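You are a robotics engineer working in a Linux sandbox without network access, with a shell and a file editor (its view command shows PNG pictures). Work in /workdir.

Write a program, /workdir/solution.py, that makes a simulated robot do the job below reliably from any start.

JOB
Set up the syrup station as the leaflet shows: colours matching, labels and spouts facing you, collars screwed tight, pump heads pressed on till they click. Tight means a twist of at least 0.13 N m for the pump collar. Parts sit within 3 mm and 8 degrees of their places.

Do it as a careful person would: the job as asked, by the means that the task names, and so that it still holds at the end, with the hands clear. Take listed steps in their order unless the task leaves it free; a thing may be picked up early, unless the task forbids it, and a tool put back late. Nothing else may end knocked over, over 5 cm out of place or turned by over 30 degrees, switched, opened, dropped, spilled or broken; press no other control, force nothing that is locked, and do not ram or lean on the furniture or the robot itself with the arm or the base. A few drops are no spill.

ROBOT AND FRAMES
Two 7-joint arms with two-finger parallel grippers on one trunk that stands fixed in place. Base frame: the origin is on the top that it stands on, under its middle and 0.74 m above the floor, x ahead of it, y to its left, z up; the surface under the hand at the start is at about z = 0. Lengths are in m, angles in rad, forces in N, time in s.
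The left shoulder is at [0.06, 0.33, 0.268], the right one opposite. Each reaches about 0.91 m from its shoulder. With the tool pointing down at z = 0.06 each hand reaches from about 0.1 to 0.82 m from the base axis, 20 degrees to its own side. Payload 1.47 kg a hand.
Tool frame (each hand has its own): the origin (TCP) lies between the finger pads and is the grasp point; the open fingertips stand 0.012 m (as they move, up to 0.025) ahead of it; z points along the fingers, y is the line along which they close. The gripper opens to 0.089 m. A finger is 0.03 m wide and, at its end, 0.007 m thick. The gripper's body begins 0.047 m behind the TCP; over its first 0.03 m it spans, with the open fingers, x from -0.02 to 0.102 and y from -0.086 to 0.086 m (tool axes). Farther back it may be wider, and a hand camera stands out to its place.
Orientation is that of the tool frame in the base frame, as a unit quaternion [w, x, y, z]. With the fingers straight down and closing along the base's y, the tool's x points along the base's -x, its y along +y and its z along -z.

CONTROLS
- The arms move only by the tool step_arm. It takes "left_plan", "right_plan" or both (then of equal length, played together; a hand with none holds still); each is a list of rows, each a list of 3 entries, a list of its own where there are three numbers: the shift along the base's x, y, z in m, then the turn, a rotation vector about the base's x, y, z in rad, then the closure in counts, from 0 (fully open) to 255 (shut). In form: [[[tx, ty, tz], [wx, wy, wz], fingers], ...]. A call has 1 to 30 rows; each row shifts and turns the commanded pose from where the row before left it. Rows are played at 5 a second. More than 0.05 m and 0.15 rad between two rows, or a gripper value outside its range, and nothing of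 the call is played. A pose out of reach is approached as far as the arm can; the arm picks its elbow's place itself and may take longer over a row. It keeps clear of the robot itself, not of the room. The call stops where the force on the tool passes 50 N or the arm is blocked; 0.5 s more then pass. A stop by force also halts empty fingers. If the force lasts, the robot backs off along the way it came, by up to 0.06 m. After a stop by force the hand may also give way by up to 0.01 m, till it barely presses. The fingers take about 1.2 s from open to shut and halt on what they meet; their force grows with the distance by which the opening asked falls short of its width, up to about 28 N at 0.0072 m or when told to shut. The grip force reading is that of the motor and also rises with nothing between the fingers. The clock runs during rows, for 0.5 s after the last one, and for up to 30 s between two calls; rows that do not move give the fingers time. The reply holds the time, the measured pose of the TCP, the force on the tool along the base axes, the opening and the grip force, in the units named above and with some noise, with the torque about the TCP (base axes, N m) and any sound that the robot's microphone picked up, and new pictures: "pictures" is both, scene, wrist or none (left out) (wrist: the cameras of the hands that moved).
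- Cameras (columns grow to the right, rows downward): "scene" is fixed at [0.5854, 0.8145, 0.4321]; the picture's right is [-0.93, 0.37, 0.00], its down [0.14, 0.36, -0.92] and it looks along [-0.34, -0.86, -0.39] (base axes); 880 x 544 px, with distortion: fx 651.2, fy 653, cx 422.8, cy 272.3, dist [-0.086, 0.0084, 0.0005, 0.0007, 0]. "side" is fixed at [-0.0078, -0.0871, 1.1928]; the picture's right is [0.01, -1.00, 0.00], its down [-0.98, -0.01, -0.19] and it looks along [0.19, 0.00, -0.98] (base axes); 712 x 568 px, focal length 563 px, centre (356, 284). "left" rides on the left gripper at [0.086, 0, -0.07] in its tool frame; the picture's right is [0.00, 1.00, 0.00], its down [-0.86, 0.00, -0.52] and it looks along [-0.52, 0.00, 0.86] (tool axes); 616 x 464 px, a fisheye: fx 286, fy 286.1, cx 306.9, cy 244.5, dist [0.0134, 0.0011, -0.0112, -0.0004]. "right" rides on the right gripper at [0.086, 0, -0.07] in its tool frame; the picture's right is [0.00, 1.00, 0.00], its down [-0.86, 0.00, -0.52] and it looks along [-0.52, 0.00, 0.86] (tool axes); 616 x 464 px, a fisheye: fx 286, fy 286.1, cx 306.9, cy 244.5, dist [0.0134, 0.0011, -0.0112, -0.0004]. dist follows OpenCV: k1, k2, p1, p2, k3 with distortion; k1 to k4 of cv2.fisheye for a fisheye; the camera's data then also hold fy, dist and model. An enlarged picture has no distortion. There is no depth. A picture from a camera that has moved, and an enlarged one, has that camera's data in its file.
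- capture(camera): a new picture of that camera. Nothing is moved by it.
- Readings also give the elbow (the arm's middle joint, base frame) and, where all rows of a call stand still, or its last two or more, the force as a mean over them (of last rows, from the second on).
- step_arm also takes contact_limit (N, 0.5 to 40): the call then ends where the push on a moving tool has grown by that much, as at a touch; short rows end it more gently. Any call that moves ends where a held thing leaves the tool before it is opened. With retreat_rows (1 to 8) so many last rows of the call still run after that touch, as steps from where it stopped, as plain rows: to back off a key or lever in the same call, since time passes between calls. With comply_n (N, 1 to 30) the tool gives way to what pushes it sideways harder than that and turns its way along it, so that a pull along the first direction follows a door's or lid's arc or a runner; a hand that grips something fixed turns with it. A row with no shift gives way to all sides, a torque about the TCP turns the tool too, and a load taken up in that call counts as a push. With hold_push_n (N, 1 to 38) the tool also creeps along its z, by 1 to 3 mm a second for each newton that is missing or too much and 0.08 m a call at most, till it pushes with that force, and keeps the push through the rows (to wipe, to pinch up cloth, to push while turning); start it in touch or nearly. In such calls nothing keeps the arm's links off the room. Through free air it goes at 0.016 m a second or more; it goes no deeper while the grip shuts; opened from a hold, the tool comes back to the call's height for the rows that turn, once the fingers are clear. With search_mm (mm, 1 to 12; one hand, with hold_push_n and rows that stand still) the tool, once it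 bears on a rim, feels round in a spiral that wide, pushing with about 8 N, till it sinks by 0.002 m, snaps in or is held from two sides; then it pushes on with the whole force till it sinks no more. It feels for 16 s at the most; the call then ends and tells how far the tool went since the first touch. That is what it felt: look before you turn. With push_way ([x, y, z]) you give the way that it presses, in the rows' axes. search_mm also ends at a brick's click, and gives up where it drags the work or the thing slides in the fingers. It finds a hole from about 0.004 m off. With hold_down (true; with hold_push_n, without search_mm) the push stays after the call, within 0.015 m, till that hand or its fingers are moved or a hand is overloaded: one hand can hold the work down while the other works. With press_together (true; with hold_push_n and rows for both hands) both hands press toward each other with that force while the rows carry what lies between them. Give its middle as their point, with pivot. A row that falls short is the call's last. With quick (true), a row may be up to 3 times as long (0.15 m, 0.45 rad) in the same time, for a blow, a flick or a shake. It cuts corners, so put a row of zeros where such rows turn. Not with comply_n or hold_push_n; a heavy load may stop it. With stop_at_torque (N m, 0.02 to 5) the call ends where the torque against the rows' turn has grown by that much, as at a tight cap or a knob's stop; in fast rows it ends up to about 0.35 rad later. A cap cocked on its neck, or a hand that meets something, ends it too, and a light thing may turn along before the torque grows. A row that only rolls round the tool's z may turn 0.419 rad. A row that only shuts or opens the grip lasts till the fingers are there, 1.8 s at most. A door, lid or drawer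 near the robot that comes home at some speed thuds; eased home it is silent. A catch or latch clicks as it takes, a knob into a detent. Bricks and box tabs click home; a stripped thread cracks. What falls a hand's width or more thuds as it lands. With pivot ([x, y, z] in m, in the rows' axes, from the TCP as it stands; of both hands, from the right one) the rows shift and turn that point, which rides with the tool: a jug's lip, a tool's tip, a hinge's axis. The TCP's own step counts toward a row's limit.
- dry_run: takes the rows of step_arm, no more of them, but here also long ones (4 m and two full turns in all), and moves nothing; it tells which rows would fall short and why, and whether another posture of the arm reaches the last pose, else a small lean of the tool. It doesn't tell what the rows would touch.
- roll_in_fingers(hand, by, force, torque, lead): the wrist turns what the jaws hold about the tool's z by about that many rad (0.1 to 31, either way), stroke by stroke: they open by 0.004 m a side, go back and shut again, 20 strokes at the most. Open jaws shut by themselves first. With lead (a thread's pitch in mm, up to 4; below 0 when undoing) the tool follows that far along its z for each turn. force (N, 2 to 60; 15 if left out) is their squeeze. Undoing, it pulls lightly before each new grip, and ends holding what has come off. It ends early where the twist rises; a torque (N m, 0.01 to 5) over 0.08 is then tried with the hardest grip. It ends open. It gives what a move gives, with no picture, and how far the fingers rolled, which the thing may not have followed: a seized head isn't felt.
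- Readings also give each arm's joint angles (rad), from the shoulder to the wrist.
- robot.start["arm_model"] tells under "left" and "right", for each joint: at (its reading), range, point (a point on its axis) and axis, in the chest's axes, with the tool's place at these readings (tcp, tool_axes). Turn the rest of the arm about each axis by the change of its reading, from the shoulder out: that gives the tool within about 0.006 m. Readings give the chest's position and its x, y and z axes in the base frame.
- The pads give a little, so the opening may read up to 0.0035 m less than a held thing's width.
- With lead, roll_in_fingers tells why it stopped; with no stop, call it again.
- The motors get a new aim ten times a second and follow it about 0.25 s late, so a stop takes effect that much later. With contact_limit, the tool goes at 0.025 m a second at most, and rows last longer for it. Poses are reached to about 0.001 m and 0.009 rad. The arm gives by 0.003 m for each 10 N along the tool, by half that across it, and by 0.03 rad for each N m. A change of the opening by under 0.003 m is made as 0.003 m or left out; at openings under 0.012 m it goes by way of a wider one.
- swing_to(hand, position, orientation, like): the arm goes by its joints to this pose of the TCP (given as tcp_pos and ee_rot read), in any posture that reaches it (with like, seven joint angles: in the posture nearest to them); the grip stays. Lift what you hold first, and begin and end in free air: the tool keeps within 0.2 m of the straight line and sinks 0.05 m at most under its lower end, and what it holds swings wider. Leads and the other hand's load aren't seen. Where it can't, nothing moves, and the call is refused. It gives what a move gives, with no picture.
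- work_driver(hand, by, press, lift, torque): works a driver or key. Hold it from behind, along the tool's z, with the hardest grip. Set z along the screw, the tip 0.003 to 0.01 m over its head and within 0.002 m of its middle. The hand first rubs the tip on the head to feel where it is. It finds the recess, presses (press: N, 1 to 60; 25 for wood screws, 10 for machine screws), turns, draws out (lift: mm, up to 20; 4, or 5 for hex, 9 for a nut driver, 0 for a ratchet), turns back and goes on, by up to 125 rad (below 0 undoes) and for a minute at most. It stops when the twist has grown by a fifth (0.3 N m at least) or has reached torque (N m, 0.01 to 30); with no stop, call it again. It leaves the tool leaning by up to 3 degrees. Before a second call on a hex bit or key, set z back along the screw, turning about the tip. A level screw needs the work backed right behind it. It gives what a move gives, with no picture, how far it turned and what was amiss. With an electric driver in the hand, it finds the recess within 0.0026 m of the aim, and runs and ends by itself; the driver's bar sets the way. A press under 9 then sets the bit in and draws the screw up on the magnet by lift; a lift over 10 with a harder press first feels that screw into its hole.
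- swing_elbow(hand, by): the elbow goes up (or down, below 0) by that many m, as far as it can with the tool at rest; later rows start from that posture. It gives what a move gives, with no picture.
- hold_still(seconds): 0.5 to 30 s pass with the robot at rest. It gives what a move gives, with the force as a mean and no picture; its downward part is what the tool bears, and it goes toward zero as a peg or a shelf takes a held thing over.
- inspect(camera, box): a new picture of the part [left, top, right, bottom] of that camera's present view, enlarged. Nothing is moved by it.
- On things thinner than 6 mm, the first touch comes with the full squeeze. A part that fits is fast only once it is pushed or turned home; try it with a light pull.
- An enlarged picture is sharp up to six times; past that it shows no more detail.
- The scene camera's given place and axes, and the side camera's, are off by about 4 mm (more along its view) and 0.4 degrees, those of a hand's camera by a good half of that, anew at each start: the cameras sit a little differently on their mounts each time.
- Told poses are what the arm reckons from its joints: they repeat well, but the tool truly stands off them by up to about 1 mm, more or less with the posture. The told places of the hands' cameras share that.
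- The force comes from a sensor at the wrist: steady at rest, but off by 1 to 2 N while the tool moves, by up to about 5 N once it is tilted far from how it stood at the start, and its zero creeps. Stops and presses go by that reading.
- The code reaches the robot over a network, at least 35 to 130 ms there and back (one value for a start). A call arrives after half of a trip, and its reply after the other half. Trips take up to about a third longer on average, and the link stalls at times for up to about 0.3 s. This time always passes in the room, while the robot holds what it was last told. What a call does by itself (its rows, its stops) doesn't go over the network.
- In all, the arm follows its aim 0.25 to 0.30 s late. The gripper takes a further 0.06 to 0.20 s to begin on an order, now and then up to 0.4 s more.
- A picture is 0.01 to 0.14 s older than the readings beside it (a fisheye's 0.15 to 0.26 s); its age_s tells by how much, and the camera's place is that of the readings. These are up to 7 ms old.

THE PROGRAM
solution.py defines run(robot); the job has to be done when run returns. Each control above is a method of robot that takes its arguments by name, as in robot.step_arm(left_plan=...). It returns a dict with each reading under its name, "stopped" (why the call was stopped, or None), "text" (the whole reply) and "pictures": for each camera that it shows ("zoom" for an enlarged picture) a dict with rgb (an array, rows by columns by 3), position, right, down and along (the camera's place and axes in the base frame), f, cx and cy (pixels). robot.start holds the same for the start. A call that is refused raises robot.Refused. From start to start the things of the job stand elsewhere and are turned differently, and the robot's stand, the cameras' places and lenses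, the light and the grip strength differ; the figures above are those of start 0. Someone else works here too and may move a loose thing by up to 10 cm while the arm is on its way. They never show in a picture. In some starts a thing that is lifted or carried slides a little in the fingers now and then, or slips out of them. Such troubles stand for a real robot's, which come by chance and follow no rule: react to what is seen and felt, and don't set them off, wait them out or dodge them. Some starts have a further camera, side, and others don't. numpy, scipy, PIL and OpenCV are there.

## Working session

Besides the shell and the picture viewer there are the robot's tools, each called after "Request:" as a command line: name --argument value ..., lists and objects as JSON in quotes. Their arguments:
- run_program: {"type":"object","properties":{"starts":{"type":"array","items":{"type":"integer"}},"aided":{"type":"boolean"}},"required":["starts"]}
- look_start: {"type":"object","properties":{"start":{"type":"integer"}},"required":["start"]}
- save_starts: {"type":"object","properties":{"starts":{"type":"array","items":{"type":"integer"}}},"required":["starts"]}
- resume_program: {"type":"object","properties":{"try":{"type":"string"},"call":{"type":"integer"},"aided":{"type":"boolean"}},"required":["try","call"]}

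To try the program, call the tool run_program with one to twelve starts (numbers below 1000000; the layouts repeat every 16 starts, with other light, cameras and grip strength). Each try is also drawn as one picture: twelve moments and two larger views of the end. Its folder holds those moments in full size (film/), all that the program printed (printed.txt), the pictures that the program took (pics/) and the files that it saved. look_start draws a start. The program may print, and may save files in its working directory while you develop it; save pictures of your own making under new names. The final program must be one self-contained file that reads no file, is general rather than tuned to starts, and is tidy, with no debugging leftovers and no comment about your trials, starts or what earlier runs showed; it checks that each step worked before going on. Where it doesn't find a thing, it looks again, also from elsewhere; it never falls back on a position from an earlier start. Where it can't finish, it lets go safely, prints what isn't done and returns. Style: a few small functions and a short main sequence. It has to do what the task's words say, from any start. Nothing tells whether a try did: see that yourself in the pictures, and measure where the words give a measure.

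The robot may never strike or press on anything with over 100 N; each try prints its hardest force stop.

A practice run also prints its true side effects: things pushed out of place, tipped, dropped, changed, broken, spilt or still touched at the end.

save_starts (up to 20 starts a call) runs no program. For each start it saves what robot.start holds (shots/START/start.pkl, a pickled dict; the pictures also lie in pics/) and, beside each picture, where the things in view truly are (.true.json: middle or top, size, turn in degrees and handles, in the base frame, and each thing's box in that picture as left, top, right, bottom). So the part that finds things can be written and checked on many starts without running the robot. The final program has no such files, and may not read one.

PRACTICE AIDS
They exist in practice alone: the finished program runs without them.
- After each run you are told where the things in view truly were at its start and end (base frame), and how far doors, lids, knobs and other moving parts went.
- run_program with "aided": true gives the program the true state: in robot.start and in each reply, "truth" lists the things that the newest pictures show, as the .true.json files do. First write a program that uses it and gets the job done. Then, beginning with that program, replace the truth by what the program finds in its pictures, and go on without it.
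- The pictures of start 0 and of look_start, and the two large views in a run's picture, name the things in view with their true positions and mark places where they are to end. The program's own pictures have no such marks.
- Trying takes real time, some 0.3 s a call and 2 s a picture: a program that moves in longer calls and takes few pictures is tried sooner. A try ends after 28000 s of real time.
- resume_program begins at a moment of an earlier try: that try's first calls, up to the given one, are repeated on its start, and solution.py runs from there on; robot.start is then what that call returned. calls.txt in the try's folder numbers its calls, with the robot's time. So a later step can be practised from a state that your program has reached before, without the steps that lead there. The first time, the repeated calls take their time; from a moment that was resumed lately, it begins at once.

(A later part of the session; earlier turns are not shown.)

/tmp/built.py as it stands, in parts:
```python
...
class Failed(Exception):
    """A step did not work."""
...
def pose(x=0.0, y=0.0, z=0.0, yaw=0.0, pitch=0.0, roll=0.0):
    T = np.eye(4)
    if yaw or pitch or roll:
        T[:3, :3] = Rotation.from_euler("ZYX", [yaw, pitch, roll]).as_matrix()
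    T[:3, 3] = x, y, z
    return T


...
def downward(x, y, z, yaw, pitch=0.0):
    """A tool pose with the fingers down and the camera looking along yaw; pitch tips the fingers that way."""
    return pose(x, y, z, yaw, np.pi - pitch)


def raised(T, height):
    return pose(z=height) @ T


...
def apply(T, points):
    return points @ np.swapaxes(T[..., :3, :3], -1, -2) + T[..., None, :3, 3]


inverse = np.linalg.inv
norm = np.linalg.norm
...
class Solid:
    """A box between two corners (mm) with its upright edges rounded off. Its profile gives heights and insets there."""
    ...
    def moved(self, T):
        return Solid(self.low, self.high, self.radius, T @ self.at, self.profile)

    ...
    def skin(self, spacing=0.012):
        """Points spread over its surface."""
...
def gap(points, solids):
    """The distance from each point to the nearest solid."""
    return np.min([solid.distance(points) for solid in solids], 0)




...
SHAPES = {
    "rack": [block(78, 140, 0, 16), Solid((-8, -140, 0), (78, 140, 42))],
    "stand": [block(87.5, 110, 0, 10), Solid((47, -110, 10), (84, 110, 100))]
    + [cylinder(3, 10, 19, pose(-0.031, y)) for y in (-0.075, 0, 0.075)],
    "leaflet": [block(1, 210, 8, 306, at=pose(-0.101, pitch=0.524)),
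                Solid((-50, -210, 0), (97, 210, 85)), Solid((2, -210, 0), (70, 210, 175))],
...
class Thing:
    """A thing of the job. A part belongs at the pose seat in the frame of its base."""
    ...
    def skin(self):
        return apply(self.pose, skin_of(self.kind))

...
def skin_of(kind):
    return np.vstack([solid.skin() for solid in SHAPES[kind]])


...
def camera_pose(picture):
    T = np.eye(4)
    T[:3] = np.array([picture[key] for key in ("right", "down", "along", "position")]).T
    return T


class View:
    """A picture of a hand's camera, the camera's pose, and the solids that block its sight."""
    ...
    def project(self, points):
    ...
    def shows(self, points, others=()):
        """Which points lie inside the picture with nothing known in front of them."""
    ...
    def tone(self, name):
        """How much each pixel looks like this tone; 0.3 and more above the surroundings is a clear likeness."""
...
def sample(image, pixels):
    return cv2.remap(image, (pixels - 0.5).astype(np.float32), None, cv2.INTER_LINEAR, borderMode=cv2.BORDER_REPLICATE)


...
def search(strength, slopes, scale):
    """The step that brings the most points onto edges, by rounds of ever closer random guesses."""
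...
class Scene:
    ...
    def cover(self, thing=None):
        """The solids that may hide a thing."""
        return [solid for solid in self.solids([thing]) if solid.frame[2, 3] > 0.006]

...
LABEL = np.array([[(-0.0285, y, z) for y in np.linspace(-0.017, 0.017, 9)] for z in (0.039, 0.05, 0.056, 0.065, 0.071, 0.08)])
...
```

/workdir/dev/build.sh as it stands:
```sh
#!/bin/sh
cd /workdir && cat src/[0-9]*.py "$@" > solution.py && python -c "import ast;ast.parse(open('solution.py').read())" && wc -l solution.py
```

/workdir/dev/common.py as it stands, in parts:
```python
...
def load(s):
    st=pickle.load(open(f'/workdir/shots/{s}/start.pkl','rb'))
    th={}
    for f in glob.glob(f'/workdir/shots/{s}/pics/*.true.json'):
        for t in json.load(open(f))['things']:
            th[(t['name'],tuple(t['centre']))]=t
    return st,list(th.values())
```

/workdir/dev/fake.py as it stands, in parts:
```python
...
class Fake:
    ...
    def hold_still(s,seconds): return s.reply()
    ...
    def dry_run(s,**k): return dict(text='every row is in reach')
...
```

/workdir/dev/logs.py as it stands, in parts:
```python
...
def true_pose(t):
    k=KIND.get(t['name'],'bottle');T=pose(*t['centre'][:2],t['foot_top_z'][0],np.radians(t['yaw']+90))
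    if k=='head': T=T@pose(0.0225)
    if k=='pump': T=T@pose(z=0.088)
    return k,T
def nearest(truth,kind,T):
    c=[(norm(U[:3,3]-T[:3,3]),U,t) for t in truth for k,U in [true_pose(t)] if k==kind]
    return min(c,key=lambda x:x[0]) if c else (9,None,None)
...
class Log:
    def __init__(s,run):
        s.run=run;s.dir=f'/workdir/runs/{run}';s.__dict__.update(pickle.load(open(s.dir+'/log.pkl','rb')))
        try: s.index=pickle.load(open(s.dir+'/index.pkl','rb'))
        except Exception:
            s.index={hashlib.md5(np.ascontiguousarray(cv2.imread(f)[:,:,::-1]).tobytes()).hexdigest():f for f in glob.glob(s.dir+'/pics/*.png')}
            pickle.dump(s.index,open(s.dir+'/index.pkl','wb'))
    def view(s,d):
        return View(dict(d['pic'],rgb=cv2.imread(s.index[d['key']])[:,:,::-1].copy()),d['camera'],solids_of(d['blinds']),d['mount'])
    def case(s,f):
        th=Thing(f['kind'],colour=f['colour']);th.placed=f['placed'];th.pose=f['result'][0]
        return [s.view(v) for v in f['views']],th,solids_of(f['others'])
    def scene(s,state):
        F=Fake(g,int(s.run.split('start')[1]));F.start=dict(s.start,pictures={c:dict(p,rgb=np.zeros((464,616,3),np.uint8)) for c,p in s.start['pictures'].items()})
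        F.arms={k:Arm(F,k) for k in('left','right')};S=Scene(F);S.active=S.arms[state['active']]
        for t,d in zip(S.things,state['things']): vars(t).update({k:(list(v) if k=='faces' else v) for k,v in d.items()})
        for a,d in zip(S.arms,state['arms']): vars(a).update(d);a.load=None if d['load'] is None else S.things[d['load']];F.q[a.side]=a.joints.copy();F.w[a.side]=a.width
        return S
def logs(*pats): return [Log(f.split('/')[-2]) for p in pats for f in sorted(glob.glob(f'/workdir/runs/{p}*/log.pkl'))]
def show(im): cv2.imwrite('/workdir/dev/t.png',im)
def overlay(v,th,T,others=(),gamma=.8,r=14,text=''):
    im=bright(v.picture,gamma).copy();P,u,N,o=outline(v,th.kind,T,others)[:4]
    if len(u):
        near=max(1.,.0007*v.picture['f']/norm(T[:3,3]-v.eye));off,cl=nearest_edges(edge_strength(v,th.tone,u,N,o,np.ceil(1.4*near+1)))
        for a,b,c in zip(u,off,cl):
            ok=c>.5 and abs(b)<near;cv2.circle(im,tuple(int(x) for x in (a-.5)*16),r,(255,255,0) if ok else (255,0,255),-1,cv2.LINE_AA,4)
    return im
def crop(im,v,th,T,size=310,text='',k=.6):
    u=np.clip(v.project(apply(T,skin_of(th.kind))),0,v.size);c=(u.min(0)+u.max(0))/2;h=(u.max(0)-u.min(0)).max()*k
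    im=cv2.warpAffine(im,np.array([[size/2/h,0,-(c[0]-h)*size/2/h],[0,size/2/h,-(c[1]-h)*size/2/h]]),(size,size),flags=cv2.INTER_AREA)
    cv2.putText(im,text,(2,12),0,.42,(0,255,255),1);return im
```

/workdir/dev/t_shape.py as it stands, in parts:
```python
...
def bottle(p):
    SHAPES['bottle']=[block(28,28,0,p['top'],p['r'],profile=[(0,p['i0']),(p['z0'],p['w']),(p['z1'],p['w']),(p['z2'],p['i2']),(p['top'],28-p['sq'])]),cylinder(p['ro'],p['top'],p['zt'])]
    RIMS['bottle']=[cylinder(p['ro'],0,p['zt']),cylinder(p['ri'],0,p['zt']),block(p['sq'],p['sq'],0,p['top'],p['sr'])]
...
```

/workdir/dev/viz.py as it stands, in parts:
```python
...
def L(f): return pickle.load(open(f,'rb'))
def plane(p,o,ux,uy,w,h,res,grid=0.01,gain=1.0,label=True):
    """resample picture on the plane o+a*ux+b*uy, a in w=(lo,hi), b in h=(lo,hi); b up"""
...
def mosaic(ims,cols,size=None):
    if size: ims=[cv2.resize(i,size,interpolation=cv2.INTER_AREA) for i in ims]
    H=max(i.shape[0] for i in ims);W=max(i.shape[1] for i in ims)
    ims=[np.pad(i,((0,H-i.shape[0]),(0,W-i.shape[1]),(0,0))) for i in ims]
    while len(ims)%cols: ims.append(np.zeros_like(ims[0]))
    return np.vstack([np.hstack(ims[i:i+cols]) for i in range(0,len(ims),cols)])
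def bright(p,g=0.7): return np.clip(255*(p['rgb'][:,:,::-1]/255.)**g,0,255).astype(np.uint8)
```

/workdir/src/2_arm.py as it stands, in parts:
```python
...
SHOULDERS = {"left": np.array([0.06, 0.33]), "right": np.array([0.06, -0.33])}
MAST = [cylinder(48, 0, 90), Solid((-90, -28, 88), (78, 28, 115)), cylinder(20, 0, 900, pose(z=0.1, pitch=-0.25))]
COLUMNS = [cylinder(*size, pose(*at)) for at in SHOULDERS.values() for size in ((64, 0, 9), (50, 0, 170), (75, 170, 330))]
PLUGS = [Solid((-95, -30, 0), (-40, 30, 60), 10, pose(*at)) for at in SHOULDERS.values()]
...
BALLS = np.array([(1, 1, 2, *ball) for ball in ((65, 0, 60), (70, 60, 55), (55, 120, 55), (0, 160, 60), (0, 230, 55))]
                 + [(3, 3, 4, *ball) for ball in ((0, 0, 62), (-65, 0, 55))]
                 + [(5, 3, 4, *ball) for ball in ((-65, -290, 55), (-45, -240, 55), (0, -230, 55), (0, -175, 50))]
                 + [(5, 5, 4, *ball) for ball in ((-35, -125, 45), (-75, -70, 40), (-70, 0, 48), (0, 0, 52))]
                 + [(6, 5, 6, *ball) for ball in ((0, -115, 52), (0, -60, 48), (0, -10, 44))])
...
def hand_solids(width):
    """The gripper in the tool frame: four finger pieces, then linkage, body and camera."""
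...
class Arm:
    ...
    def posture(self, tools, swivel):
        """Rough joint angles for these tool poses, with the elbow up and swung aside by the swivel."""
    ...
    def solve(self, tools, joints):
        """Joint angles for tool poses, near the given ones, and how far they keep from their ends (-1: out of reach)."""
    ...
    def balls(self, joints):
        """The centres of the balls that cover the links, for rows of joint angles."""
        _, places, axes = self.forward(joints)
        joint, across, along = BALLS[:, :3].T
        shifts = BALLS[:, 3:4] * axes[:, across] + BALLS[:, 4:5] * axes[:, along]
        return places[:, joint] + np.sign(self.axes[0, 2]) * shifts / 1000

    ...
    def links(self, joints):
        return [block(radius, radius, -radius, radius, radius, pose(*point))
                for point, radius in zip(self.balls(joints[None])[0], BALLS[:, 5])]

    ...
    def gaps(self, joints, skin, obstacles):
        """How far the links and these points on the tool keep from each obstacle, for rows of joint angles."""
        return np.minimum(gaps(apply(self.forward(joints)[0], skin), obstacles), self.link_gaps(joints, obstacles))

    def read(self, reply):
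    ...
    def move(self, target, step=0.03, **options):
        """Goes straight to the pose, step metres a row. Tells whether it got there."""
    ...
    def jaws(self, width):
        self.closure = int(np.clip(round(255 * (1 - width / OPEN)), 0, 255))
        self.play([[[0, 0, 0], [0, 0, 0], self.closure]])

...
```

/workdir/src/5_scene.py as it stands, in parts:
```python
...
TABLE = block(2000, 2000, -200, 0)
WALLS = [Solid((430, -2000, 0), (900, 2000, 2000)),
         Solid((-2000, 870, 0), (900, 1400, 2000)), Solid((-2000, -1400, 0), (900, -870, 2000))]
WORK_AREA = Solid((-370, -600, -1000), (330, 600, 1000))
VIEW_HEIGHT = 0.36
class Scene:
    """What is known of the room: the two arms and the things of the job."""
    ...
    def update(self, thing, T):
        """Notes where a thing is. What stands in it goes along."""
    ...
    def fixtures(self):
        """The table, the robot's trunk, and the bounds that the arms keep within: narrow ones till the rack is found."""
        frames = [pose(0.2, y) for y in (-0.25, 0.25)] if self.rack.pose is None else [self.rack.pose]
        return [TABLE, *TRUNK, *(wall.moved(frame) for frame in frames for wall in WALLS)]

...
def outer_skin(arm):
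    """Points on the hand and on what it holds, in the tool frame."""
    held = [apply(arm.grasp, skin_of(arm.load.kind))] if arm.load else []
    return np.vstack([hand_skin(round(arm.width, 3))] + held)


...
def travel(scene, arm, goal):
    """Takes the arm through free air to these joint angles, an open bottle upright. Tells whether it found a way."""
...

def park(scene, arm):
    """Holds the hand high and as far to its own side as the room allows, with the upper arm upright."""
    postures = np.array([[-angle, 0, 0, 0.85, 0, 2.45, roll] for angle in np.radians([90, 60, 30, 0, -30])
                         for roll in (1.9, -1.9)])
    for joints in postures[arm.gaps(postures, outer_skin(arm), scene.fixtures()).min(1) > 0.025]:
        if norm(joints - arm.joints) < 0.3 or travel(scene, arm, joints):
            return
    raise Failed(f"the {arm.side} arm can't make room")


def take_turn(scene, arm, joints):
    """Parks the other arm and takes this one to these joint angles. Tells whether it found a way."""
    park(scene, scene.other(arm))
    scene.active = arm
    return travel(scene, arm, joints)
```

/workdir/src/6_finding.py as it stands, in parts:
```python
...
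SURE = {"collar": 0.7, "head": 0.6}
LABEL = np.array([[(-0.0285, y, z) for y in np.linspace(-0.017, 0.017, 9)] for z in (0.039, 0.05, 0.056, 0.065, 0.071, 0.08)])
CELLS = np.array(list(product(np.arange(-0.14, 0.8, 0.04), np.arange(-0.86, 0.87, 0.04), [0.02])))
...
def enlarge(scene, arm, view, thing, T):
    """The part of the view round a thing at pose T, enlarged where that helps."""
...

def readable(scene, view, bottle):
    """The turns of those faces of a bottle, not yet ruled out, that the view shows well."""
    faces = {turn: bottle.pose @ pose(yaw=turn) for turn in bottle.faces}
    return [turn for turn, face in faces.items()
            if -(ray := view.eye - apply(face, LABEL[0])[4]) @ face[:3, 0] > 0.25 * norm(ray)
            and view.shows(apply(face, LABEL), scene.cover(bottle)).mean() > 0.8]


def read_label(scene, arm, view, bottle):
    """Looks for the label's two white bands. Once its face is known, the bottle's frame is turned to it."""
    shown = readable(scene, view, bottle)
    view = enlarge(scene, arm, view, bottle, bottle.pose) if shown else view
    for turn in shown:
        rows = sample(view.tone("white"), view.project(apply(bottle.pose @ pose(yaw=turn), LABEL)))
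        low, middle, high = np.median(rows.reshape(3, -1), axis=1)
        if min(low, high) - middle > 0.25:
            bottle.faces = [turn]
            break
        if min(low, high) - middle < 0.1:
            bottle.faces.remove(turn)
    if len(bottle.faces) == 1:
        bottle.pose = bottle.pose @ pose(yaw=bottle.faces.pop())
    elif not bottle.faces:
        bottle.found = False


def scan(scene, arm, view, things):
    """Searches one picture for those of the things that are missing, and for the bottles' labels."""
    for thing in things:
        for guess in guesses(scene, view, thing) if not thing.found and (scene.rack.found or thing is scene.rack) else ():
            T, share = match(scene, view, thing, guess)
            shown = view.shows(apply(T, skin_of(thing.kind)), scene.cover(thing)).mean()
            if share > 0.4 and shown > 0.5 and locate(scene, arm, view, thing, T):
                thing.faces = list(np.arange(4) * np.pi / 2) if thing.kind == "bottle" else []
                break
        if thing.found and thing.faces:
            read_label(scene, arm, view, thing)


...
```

View /workdir/dev/t.png

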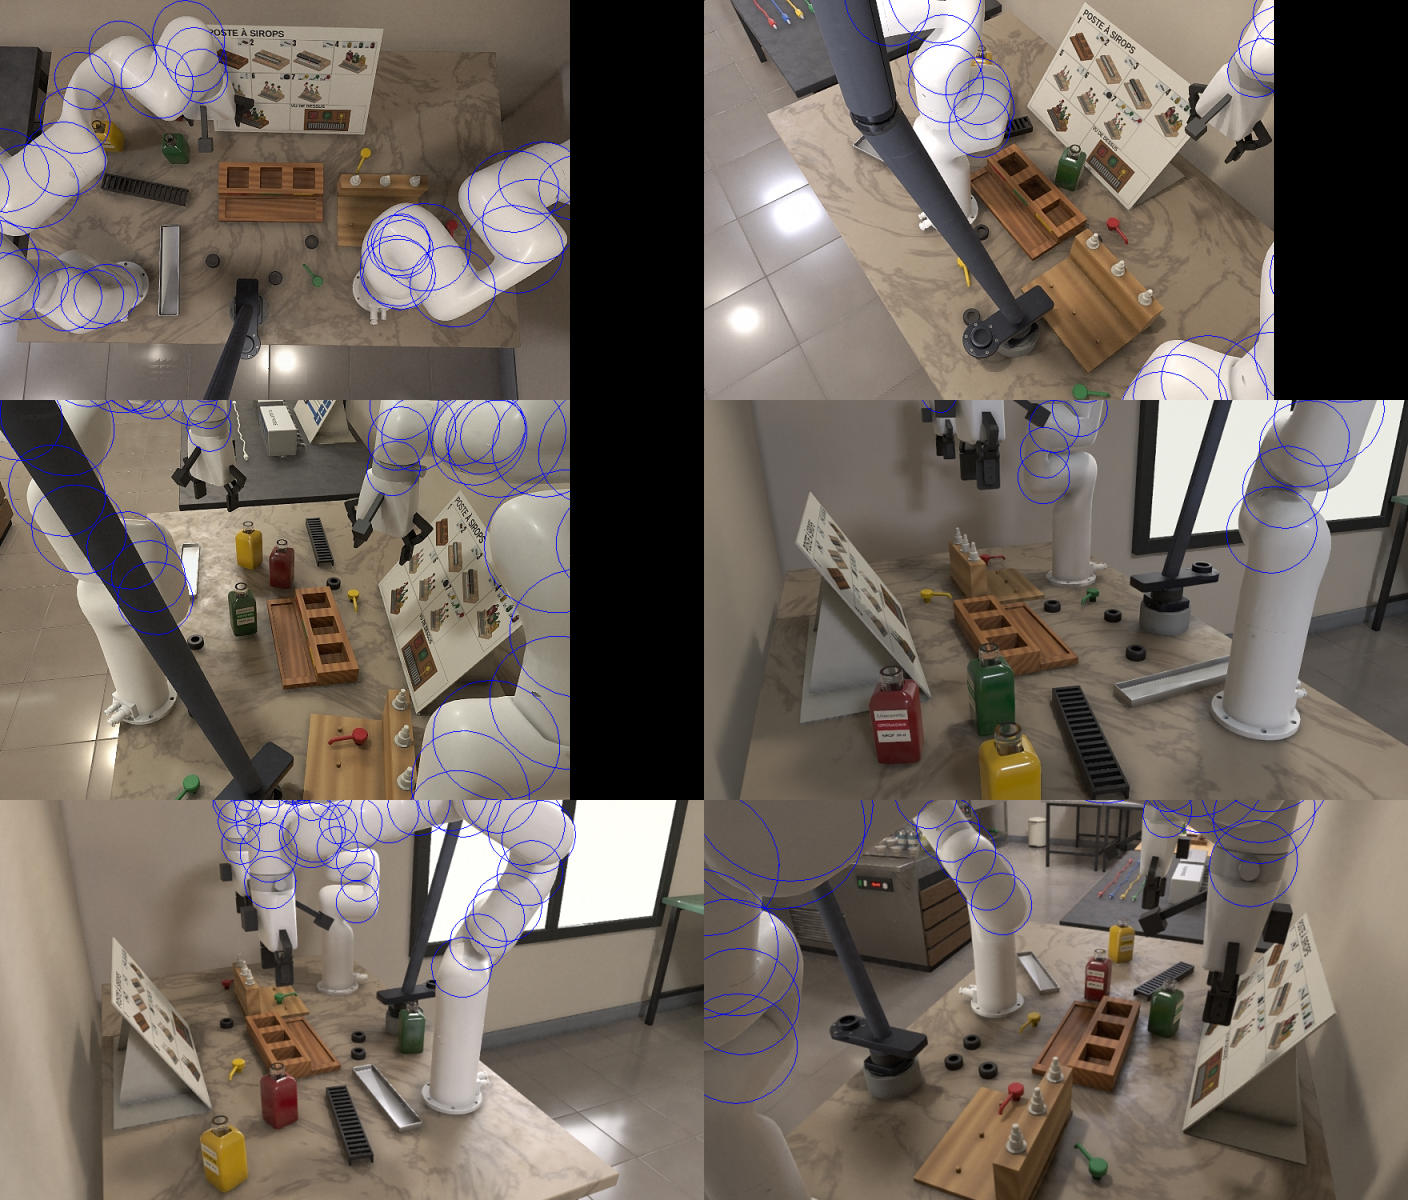

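```bash
cd /workdir && python - <<'E'
p='src/5_scene.py';s=open(p).read()
a=s.index('def park(');b=s.index('def take_turn')
s=s[:a]+'''def park(scene, arm):
    """Holds the hand high and turned as far out of the way as the room allows."""
    postures = np.array([[-angle, 0.2, 0, 0.75, 0, 2.2, roll] for angle in np.radians([165, 130, 90, 60, 30, 0, -30])
                         for roll in sorted((1.9, -1.9), key=lambda roll: abs(roll - arm.joints[6]))])
    for joints in postures[arm.gaps(postures, outer_skin(arm), scene.fixtures()).min(1) > 0.025]:
        if norm(joints - arm.joints) < 0.3 or travel(scene, arm, joints):
            return
    raise Failed(f"the {arm.side} arm can't make room")


'''+s[b:]
s=s.replace('''WALLS = [Solid((430, -2000, 0), (900, 2000, 2000)),
''','''WALLS = [Solid((430, -2000, 0), (900, 2000, 2000)), Solid((-1400, -2000, 0), (-900, 2000, 2000)),
''')
open(p,'w').write(s)
E
cat > dev/t_probe.py <<'E'


import pickle
def run(robot):
    S=Scene(robot);S.update(S.rack,pose(.312,-.05));S.update(S.leaflet,pose(.586,-.1));L,R=S.arms;out=[]
    for a in S.arms: a.move(raised(a.tool,max(VIEW_HEIGHT-a.tool[2,3],0)))
    park(S,L);print('left',L.joints.round(2),L.tool[:3,3].round(2),robot.hold_still(seconds=.5)['time'])
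    T=downward(.3,0,.33,np.radians(235));q,_=R.solve(T[None],R.posture(T[None],0));print(travel(S,R,q[0]),R.joints.round(2));R.jaws(.054)
    for name,c,dirs in(('mast',(0,0),(-60,0,45,80)),('other',(.06,.33),(-95,-60,-20,10)),('own',(.06,-.33),(80,30,-30))):
        for d in np.radians(dirs):
            for z in(.03,.2):
                for rel in np.radians((0,45,90,180,270)):
                    u=np.array([np.cos(d),np.sin(d)]);r0=.27 if name!='other' or d>-1.2 else .2
                    if name=='mast' and abs(d)>1: r0=.2
                    A=downward(*(c+r0*u),z,d+rel);az=np.arctan2(*(A[1::-1,3]-SHOULDERS['right'][::-1]))
                    roll=(d+rel-az)%(2*np.pi)+az-np.radians(235)
                    rows=[[(A[:3,3]-R.aim[:3,3]).tolist(),[0,0,float(roll)],R.closure]]+[[[*(-.01*u),0],[0,0,0],R.closure]]*int((r0-.04)/.01)
                    try: t=robot.dry_run(right_plan=rows)['text']
                    except robot.Refused as e: t='REF '+str(e)
                    out.append((name,c,d,z,rel,r0,t))
    pickle.dump(dict(out=out,left=L.joints,start=robot.start),open('probe.pkl','wb'))
E
dev/build.sh dev/t_probe.py
```

```text
1274 solution.py
```

Request:
run_program --starts '[0]'

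```text
start 0: the program ran to its end; ended at 24 s after 120 calls; force stops 0; side effects: none; picture: runs/016_start0/film.png
truly, at the start (base frame, m): drip pan middle [0.102, 0.213, 0.008], turned -178.0 degrees; drip grate middle [0.319, 0.293, 0.01], turned -101.0 degrees; small grenadine bottle middle [0.553, 0.224, 0.061], turned 163.0 degrees; syrup pump middle [0.323, -0.265, 0.076], turned -90.0 degrees; small mint bottle middle [0.423, 0.206, 0.061], turned 90.0 degrees; syrup pump middle [0.323, -0.34, 0.076], turned -90.0 degrees; small lemon bottle middle [0.456, 0.392, 0.061], turned -92.0 degrees; syrup pump middle [0.323, -0.415, 0.076], turned -90.0 degrees; pump collar middle [0.18, -0.16, 0.009], turned -141.0 degrees; pump head middle [0.205, -0.531, 0.014], turned -93.0 degrees; pump collar middle [0.126, 0.101, 0.009], turned 134.0 degrees; pump head middle [0.092, -0.161, 0.014], turned 129.0 degrees; pump collar middle [0.083, -0.065, 0.009], turned -30.0 degrees; pump head middle [0.406, -0.298, 0.014], turned -115.0 degrees; syrup rack middle [0.312, -0.05, 0.021], turned -90.0 degrees; leaflet middle [0.586, -0.1, 0.133], turned -91.0 degrees
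truly, at the end (base frame, m): drip pan middle [0.102, 0.213, 0.008], turned -178.0 degrees; drip grate middle [0.319, 0.293, 0.01], turned -101.0 degrees; small grenadine bottle middle [0.553, 0.224, 0.061], turned 163.0 degrees; syrup pump middle [0.323, -0.265, 0.076], turned -90.0 degrees; small mint bottle middle [0.423, 0.206, 0.061], turned 90.0 degrees; syrup pump middle [0.323, -0.34, 0.076], turned -90.0 degrees; small lemon bottle middle [0.456, 0.392, 0.061], turned -92.0 degrees; syrup pump middle [0.323, -0.415, 0.076], turned -90.0 degrees; pump collar middle [0.18, -0.16, 0.009], turned -141.0 degrees; pump head middle [0.205, -0.531, 0.014], turned -93.0 degrees; pump collar middle [0.126, 0.101, 0.009], turned 134.0 degrees; pump head middle [0.092, -0.161, 0.014], turned 129.0 degrees; pump collar middle [0.083, -0.065, 0.009], turned -30.0 degrees; pump head middle [0.406, -0.298, 0.014], turned -115.0 degrees; syrup rack middle [0.312, -0.05, 0.021], turned -90.0 degrees; leaflet middle [0.586, -0.1, 0.133], turned -91.0 degrees
left [-2.84  0.19 -0.06  0.76  0.01  2.2  -1.91] [-0.34  0.44  0.56] 12.2
True [ 0.91 -0.24  0.03  2.    0.    1.38 -0.02]
```

```bash
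cd /workdir; cat > /tmp/a.py <<'E'
import sys,re;sys.path.insert(0,'/workdir/dev')
from logs import *
d=pickle.load(open('/workdir/runs/016_start0/probe.pkl','rb'));F=Fake(g,0);S=Scene(F);L,R=S.arms;L.joints=d['left']
groups=dict(base=MAST[:1],plate=MAST[1:2],pole=MAST[2:],ocol=COLUMNS[:2]+PLUGS[:1],osh=COLUMNS[2:3],olinks=L.links(L.joints),col=COLUMNS[3:5]+PLUGS[1:],sh=COLUMNS[5:])
hs=hand_solids(.054);names=['f']*4+['lk']*3+['body','conn','stem','cam']
for name,c,dd,z,rel,r0,t in d['out']:
    m=re.search(r'\(row (\d+): ([^;]*); short by ([\d.]+) m and ([\d.]+)',t)
    if not m: print(name,round(np.degrees(dd)),z,round(np.degrees(rel)),t[:80]);continue
    row=int(m[1]);r=r0-.01*(row-1)+float(m[3]);T=downward(*(c+r*np.array([np.cos(dd),np.sin(dd)])),z,dd+rel)
    q,sl=R.solve(T[None],R.posture(T[None],0));best=[]
    for k,ss in groups.items():
        for n,s in zip(names,hs): best.append((gap(apply(T,s.skin(.006)),ss).min(),n,k))
        for i,(X,rr) in enumerate(zip(R.balls(q)[0],BALLS[:,5])):
            if i>=5: best.append((gap(X,ss)-rr/1000,f'b{i}',k))
    best.sort();print(name,round(np.degrees(dd)),z,round(np.degrees(rel)),'row',row,m[2][-14:],'r %.0f'%(r*1e3),m[4] if float(m[4]) else '',' '.join(f'{a}/{b}:{x*1e3:.0f}' for x,a,b in best[:2]))
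E
python /tmp/a.py
```

```text
mast -60 0.03 0 row 1  the shoulder) r 225 0.07 b14/sh:-58 b12/sh:-38
mast -60 0.03 45 row 1  the shoulder) r 218 0.087 b14/sh:-54 b12/sh:-36
mast -60 0.03 90 row 1  the shoulder) r 216 0.087 b14/sh:-52 b12/sh:-36
mast -60 0.03 180 row 1  the shoulder) r 218 0.087 b14/sh:-54 b12/sh:-36
mast -60 0.03 270 row 1 e robot's body r 228 0.035 b14/sh:-60 b12/sh:-39
mast -60 0.2 0 every row is in reach
mast -60 0.2 45 row 15 e robot's body r 66  cam/pole:-4 stem/pole:16
mast -60 0.2 90 row 17 e robot's body r 45  body/pole:-3 lk/pole:-2
mast -60 0.2 180 every row is in reach
mast -60 0.2 270 row 17 e robot's body r 45  body/pole:-3 lk/pole:-2
mast 0 0.03 0 row 16 e robot's body r 124  cam/plate:-11 cam/pole:-4
mast 0 0.03 45 row 20 e robot's body r 89  lk/plate:-12 body/plate:-12
mast 0 0.03 90 row 18 e robot's body r 109  lk/base:-13 lk/plate:-12
mast 0 0.03 180 row 22 e robot's body r 72  lk/plate:-12 body/plate:-12
mast 0 0.03 270 row 18 e robot's body r 109  lk/base:-13 lk/plate:-12
mast 0 0.2 0 row 21 e robot's body r 80  cam/pole:-10 stem/pole:37
mast 0 0.2 45 every row is in reach
mast 0 0.2 90 row 23 e robot's body r 55  lk/pole:-2 lk/pole:12
mast 0 0.2 180 every row is in reach
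mast 0 0.2 270 row 23 e robot's body r 55  lk/pole:-2 lk/pole:12
mast 45 0.03 0 row 16 e robot's body r 131  cam/plate:-11 cam/base:-2
mast 45 0.03 45 row 20 e robot's body r 89  cam/plate:-11 body/base:-8
mast 45 0.03 90 row 18 e robot's body r 110  lk/base:-12 lk/plate:-8
mast 45 0.03 180 row 21 e robot's body r 74  body/plate:-12 lk/plate:-4
mast 45 0.03 270 row 18 e robot's body r 110  lk/base:-12 lk/plate:-8
mast 45 0.2 0 row 22 e robot's body r 73  cam/pole:-8 stem/pole:26
mast 45 0.2 45 every row is in reach
mast 45 0.2 90 row 24 e robot's body r 44  lk/pole:-3 lk/pole:-2
mast 45 0.2 180 every row is in reach
mast 45 0.2 270 row 24 e robot's body r 44  lk/pole:-3 lk/pole:-2
mast 80 0.03 0 row 9 e robot's body r 127  cam/plate:-11 cam/pole:-3
mast 80 0.03 45 row 13 e robot's body r 87  cam/plate:-11 body/base:-9
mast 80 0.03 90 row 1 e robot's body r 220 0.052 b15/osh:-12 body/osh:-10
mast 80 0.03 180 row 1 e robot's body r 270 0.07 b15/osh:-62 b16/osh:-58
mast 80 0.03 270 row 1 e robot's body r 216 0.07 body/osh:-8 b15/osh:-8
mast 80 0.2 0 every row is in reach
mast 80 0.2 45 row 15 e robot's body r 69  lk/pole:-1 lk/pole:7
mast 80 0.2 90 row 1  the other arm r 235 0.105 lk/osh:-48 lk/osh:-30
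mast 80 0.2 180 row 1  the other arm r 261 0.07 cam/osh:-72 cam/olinks:-31
mast 80 0.2 270 row 1  the other arm r 230 0.157 lk/osh:-43 lk/osh:-25
other -95 0.03 0 row 4 e robot's body r 176  cam/ocol:16 stem/osh:29
other -95 0.03 45 row 10  the other arm r 121  b15/osh:-6 body/osh:-4
other -95 0.03 90 row 7 e robot's body r 144  body/osh:17 b15/osh:17
other -95 0.03 180 row 10 e robot's body r 123  b15/osh:-4 b16/osh:0
other -95 0.03 270 row 7 e robot's body r 144  b15/osh:17 body/osh:17
other -95 0.2 0 row 4  the other arm r 183  cam/osh:-2 stem/osh:36
other -95 0.2 45 row 9  the other arm r 129  cam/osh:-1 body/osh:4
other -95 0.2 90 row 7  the other arm r 150  lk/osh:1 lk/osh:20
other -95 0.2 180 row 9  the other arm r 131  conn/osh:-4 b17/osh:19
other -95 0.2 270 row 7  the other arm r 149  lk/osh:0 lk/osh:19
other -60 0.03 0 row 11 e robot's body r 174  cam/ocol:14 stem/osh:27
other -60 0.03 45 row 16 e robot's body r 128  b15/osh:1 body/osh:3
other -60 0.03 90 row 14 e robot's body r 151  body/osh:24 b15/osh:24
other -60 0.03 180 row 17  the other arm r 121  b15/osh:-6 b16/osh:-2
other -60 0.03 270 row 14 e robot's body r 151  b15/osh:24 body/osh:24
other -60 0.2 0 row 10  the other arm r 186  cam/osh:1 stem/osh:39
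other -60 0.2 45 row 16  the other arm r 129  cam/osh:-1 body/osh:4
other -60 0.2 90 row 13  the other arm r 154  lk/osh:5 lk/osh:24
other -60 0.2 180 row 15  the other arm r 135  conn/osh:0 b17/osh:23
other -60 0.2 270 row 13  the other arm r 154  lk/osh:5 lk/osh:24
other -20 0.03 0 row 11 e robot's body r 180  cam/ocol:20 cam/osh:33
other -20 0.03 45 row 15 e robot's body r 134  b15/osh:7 body/osh:9
other -20 0.03 90 row 13 e robot's body r 159  body/osh:32 b15/osh:32
other -20 0.03 180 row 16 e robot's body r 127  b15/osh:0 b16/osh:4
other -20 0.03 270 row 13 e robot's body r 159  b15/osh:32 body/osh:32
other -20 0.2 0 row 11  the other arm r 179  cam/osh:-6 cam/olinks:26
other -20 0.2 45 row 16  the other arm r 130  cam/osh:-0 body/osh:5
other -20 0.2 90 row 14  the other arm r 145  lk/osh:-4 lk/osh:15
other -20 0.2 180 row 16  the other arm r 127  conn/osh:-8 b17/osh:16
other -20 0.2 270 row 14  the other arm r 145  lk/osh:-4 lk/osh:15
other 10 0.03 0 row 1 m is stretched r 311 0.192 cam/osh:130 cam/olinks:136
other 10 0.03 45 row 1 m is stretched r 311 0.262 b14/osh:136 b5/plate:139
other 10 0.03 90 row 1 m is stretched r 311 0.192 b14/osh:136 b5/plate:139
other 10 0.03 180 row 1 m is stretched r 311 0.07 b14/osh:136 b5/plate:139
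other 10 0.03 270 row 1 m is stretched r 310 0.07 b14/osh:136 b5/plate:139
other 10 0.2 0 row 1 m is stretched r 338 0.401 cam/olinks:142 cam/osh:153
other 10 0.2 45 row 1 m is stretched r 339 0.541 b5/sh:155 b5/pole:160
other 10 0.2 90 row 1 m is stretched r 339 0.401 b5/sh:155 b5/pole:160
other 10 0.2 180 row 1 m is stretched r 339 0.14 b5/sh:155 b5/pole:160
other 10 0.2 270 row 1 m is stretched r 338 0.14 b5/sh:155 b5/pole:160
own 80 0.03 0 row 8 e robot's body r 209  b14/sh:6 b12/sh:14
own 80 0.03 45 row 9 e robot's body r 196  b14/sh:-7 b12/sh:2
own 80 0.03 90 row 10 e robot's body r 190  b14/sh:-13 b12/sh:-4
own 80 0.03 180 row 11  the shoulder) r 180  b14/sh:-23 b12/sh:-13
own 80 0.03 270 row 11  the shoulder) r 180  b14/sh:-23 b12/sh:-13
own 80 0.2 0 row 10 e robot's body r 190  cam/sh:5 stem/sh:43
own 80 0.2 45 row 15 e robot's body r 139  cam/sh:6 body/sh:14
own 80 0.2 90 row 14 e robot's body r 144  lk/sh:-5 lk/sh:14
own 80 0.2 180 row 17 e robot's body r 121  conn/sh:-14 b17/sh:11
own 80 0.2 270 row 14 e robot's body r 144  lk/sh:-5 lk/sh:14
own 30 0.03 0 row 8 e robot's body r 210  b14/sh:7 b12/sh:14
own 30 0.03 45 row 10 e robot's body r 190  b14/sh:-13 b12/sh:-4
own 30 0.03 90 row 10 e robot's body r 190  b14/sh:-13 b12/sh:-4
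own 30 0.03 180 row 11  the shoulder) r 180  b14/sh:-23 b12/sh:-13
own 30 0.03 270 row 11  the shoulder) r 180  b14/sh:-23 b12/sh:-13
own 30 0.2 0 row 11 e robot's body r 180  cam/sh:-5 stem/sh:33
own 30 0.2 45 row 16 e robot's body r 130  cam/sh:-0 body/sh:5
own 30 0.2 90 row 15 e robot's body r 143  lk/sh:-6 lk/sh:13
own 30 0.2 180 row 16 e robot's body r 128  conn/sh:-7 b17/sh:17
own 30 0.2 270 row 14 e robot's body r 150  lk/sh:1 lk/sh:20
own -30 0.03 0 row 10 e robot's body r 189  b14/sh:-14 b12/sh:-5
own -30 0.03 45 row 10 e robot's body r 190  b14/sh:-13 b12/sh:-4
own -30 0.03 90 row 11  the shoulder) r 180  b14/sh:-23 b12/sh:-13
own -30 0.03 180 row 11  the shoulder) r 180  b14/sh:-23 b12/sh:-13
own -30 0.03 270 row 11  the shoulder) r 180  b14/sh:-23 b12/sh:-13
own -30 0.2 0 row 10 e robot's body r 184  cam/sh:-1 stem/sh:37
own -30 0.2 45 row 16 e robot's body r 129  cam/sh:-1 body/sh:4
own -30 0.2 90 row 14 e robot's body r 148  lk/sh:-1 lk/sh:18
own -30 0.2 180 row 16 e robot's body r 131  conn/sh:-4 b17/sh:19
own -30 0.2 270 row 15 e robot's body r 140  lk/sh:-9 lk/sh:10
```

```bash
cd /workdir && python - <<'E'
p='src/2_arm.py';s=open(p).read()
s=s.replace("((64, 0, 9), (50, 0, 170), (75, 170, 330))","((71, 0, 170), (77, 170, 330))")
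open(p,'w').write(s)
E
cat > /tmp/a.py <<'E'
import sys,json;sys.path.insert(0,'/workdir/dev')
from logs import *
out=[]
for run in('015_start0','015_start14','015_start3'):
  L=Log(run);files=sorted(glob.glob(L.dir+'/pics/*.png'))
  for e in L.events:
    w=L.view(e['view']);i=files.index(L.index[e['view']['key']])
    for f in files[i+1:]:
        if 'zoom' not in f: break
        p={k:np.array(v) for k,v in json.load(open(f[:-3]+'json')).items()};p['rgb']=cv2.imread(f)[:,:,::-1].copy()
        v=View(p,w.camera@inverse(camera_pose(w.picture))@camera_pose(p),w.blinds,w.camera)
        for t in e['truth']:
            k,T=true_pose(t)
            if k!='bottle': continue
            u=v.project(apply(T,skin_of(k)))
            if norm((u.min(0)+u.max(0))/2-308)>40 or np.ptp(u,axis=0).max()<300: continue
            im=bright(p,.8).copy();txt=''
            for turn in np.arange(4)*np.pi/2:
                face=T@pose(yaw=turn);ray=v.eye-apply(face,LABEL[0])[4];c=-ray@face[:3,0]/norm(ray)
                if c>.25:
                    px=v.project(apply(face,LABEL));lo,mi,hi=np.median(sample(v.tone('white'),px).reshape(3,-1),axis=1);txt+=f"{'L' if turn==0 else '-'}{c:.1f}:{lo-mi:.2f},{hi-mi:.2f} "
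                    for a in px.reshape(-1,2): cv2.circle(im,tuple(int(x) for x in a),2,(255,255,0),-1)
            out.append(crop(im,v,Thing('bottle',colour='red'),T,240,txt))
show(mosaic(out[:36],6))
E
python /tmp/a.py
```

```text
(no output)
```

View /workdir/dev/t.png

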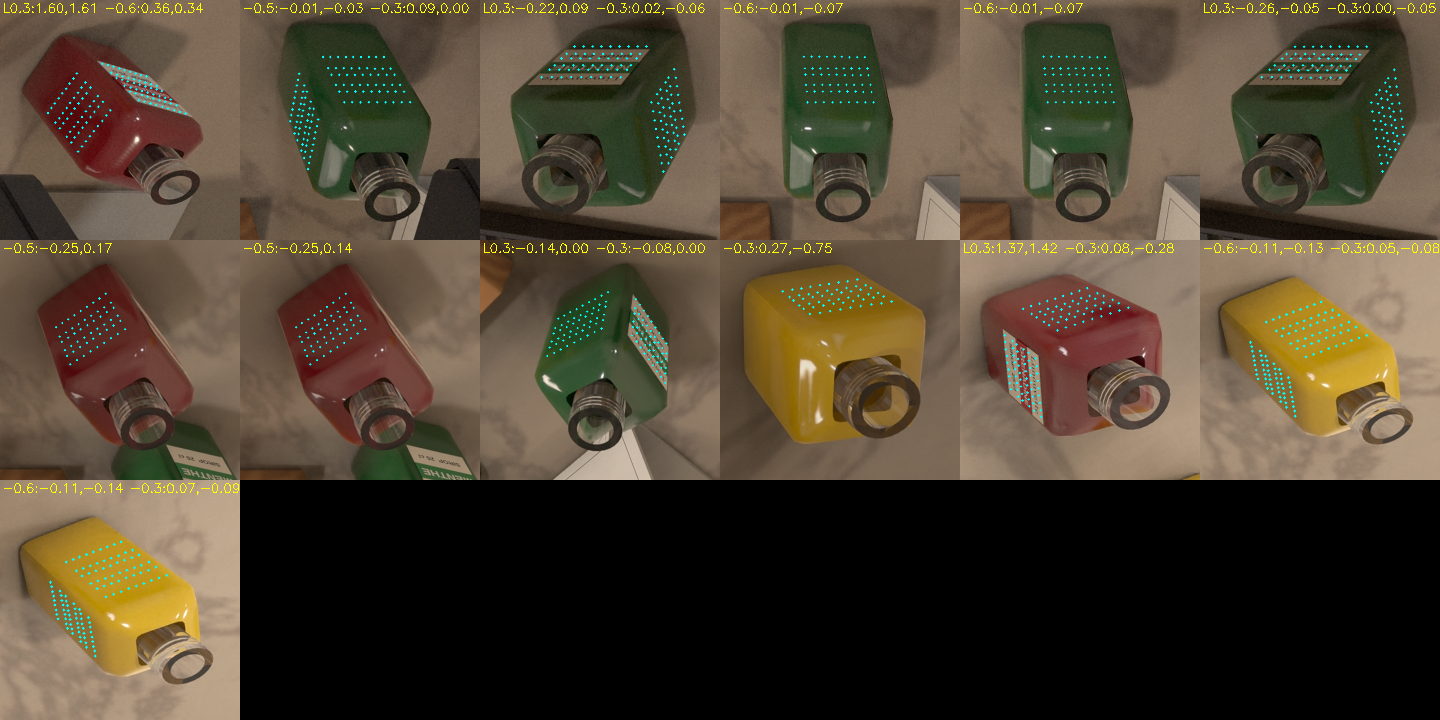

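```bash
cd /workdir && python - <<'E'
p='src/6_finding.py';s=open(p).read()
s=s.replace("LABEL = np.array([[(-0.0285, y, z) for y in np.linspace(-0.017, 0.017, 9)] for z in (0.039, 0.05, 0.056, 0.065, 0.071, 0.08)])",
"LABEL = np.array([[(-0.0285, y, z) for y in np.linspace(-0.015, 0.015, 11)] for z in np.arange(0.02, 0.09, 0.001)])")
a=s.index('def readable(');b=s.index('def scan(')
s=s[:a]+'''def readable(scene, view, bottle):
    """The turns of those faces of a bottle, not yet ruled out, that the view shows well."""
    faces = {turn: bottle.pose @ pose(yaw=turn) for turn in bottle.faces}
    return [turn for turn, face in faces.items()
            if -(ray := view.eye - apply(face, LABEL[40])[5]) @ face[:3, 0] > 0.27 * norm(ray)
            and view.shows(apply(face, LABEL[10::10, ::2]), scene.cover(bottle)).mean() > 0.85]


def label_contrast(view, face):
    """How much whiter the label's two bands are on a bottle's face than the colour below and between them."""
    rows = np.median(sample(view.tone("white"), view.project(apply(face, LABEL))), axis=1)
    return max(min(np.median(rows[k + 10:k + 24]), np.median(rows[k + 43:k + 54]))
               - max(rows[k:k + 5].mean(), np.median(rows[k + 28:k + 39])) for k in range(16))


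def read_label(scene, arm, view, bottle):
    """Rules out the faces that show no label. Once its face is known, the bottle's frame is turned to it."""
    shown = readable(scene, view, bottle)
    view = enlarge(scene, arm, view, bottle, bottle.pose) if shown else view
    contrasts = {turn: label_contrast(view, bottle.pose @ pose(yaw=turn)) for turn in shown}
    if max(contrasts.values(), default=0) > 0.25:
        bottle.faces = [max(contrasts, key=contrasts.get)]
    bottle.faces = [turn for turn in bottle.faces if contrasts.get(turn, 1) > 0.12]
    bottle.found = bool(bottle.faces)
    if len(bottle.faces) == 1:
        bottle.pose = bottle.pose @ pose(yaw=bottle.faces.pop())


'''+s[b:]
open(p,'w').write(s)
E
cat > dev/t_label.py <<'E'
import sys,json;sys.path.insert(0,'/workdir/dev')
from logs import *
R=[];rng=np.random.default_rng(0)
for L in logs(*sys.argv[1:]):
  files=sorted(glob.glob(L.dir+'/pics/*.png'))
  for e in L.events:
    w=L.view(e['view']);i=files.index(L.index[e['view']['key']]);vs=[]
    for f in files[i+1:]:
        if 'zoom' not in f: break
        p={k:np.array(v) for k,v in json.load(open(f[:-3]+'json')).items()};p['rgb']=cv2.imread(f)[:,:,::-1].copy()
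        vs.append(View(p,w.camera@inverse(camera_pose(w.picture))@camera_pose(p),w.blinds,w.camera))
    B=[true_pose(t)[1] for t in e['truth'] if 'bottle' in t['name']]
    oth=lambda T:[s.moved(U) for t in e['truth'] for k,U in [true_pose(t)] if norm(U-T)>1e-6 for s in SHAPES[k]]
    for T in B:
        for v in vs:
            u=v.project(apply(T,skin_of('bottle')))
            if norm((u.min(0)+u.max(0))/2-308)>40 or np.ptp(u,axis=0).max()<300: continue
            for turn in np.arange(4)*np.pi/2:
                face=T@pose(yaw=turn);ray=v.eye-apply(face,LABEL[40])[5];c=-ray@face[:3,0]/norm(ray)
                if c>.27 and v.shows(apply(face,LABEL[10::10,::2]),oth(T)).mean()>.85:
                    x=[label_contrast(v,face@pose(*rng.normal(0,.0012,2),0,rng.normal(0,.04))) for _ in range(20)];R.append((turn==0,c,np.percentile(x,10),np.percentile(x,90),L.run,e['call']))
for r in sorted(R,key=lambda r:(r[0],r[2] if r[0] else -r[3])):
    if r[0] and r[2]<.4 or not r[0] and r[3]>.1: print(r[0],'%.2f %.2f %.2f'%r[1:4],*r[4:])
print(len(R),sum(r[0] for r in R))
E
python dev/t_label.py 015
```

```text
True 0.31 0.17 0.54 015_start0 76
True 0.31 0.29 0.58 015_start0 106
True 0.29 0.29 0.51 015_start14 74
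20 5
```

```bash
cd /workdir && cat > /tmp/a.py <<'E'
import sys;sys.path.insert(0,'/workdir/dev')
from logs import *
out=[]
for run,call in(('015_start3',117),('015_start3',132),('015_start0',62)):
  L=Log(run)
  f=[f for f in L.fits if f['call']==call and f['kind']=='pan'][0]
  vs,th,oth=L.case(f);v=vs[0];T=nearest(f['truth'],'pan',th.pose)[1]
  if call==132: T=T@pose(z=.001)
  e=max((-1,1),key=lambda s:v.shows(apply(T,np.array([[0,s*.12,.016]])))[0]*10-norm(apply(T,np.array([[0,s*.12,.016]]))-v.eye))
  out.append(plane(v.picture|dict(zip(('right','down','along','position'),v.camera[:3].T)),apply(T,np.array([[0,0,.016]]))[0],T[:3,0]*e,T[:3,1]*e,(-.036,.036),(.075,.13),.00015,.01))
show(mosaic(out,3))
E
python /tmp/a.py
```

```text
(no output)
```

View /workdir/dev/t.png

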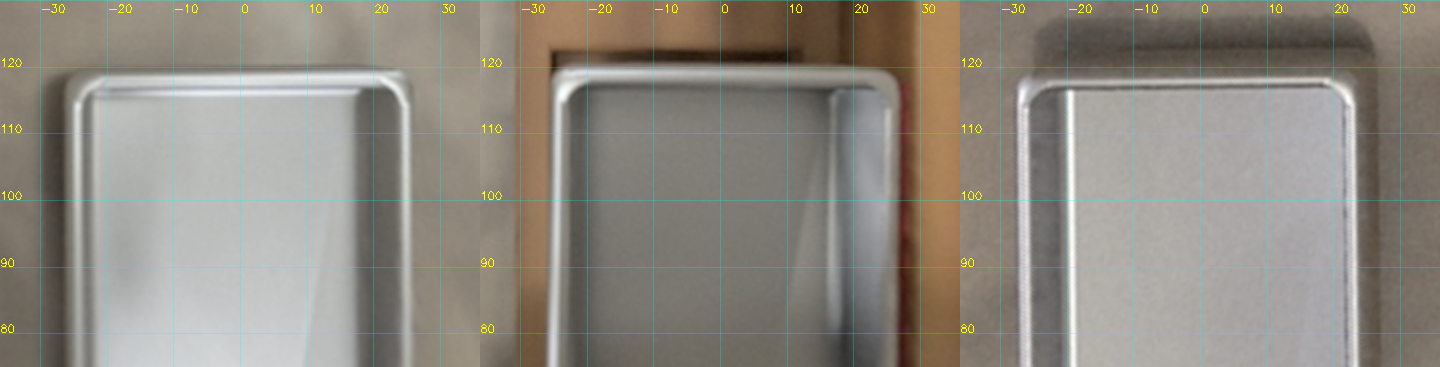

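```bash
cd /workdir && cat > /tmp/a.py <<'E'
import sys;sys.path.insert(0,'/workdir/dev')
from logs import *
out=[]
for run,call in(('015_start3',49),('015_start14',61),('015_start0',61)):
  L=Log(run)
  f=[f for f in L.fits if f['call']==call and f['kind']=='grate'][0]
  vs,th,oth=L.case(f);v=vs[0];T=nearest(f['truth'],'grate',th.pose)[1]
  out.append(crop(overlay(v,th,th.pose,oth,.55),v,th,T,480,k=.55))
  out.append(plane(v.picture|dict(zip(('right','down','along','position'),v.camera[:3].T)),apply(T,np.array([[0,0,.02]]))[0],T[:3,1],-T[:3,0],(-.135,.135),(-.04,.04),.00028,.02,2))
show(np.hstack([mosaic(out[1::2],1),cv2.resize(mosaic(out[::2],1),(286,858),interpolation=cv2.INTER_AREA)]))
E
python /tmp/a.py
```

```text
(no output)
```

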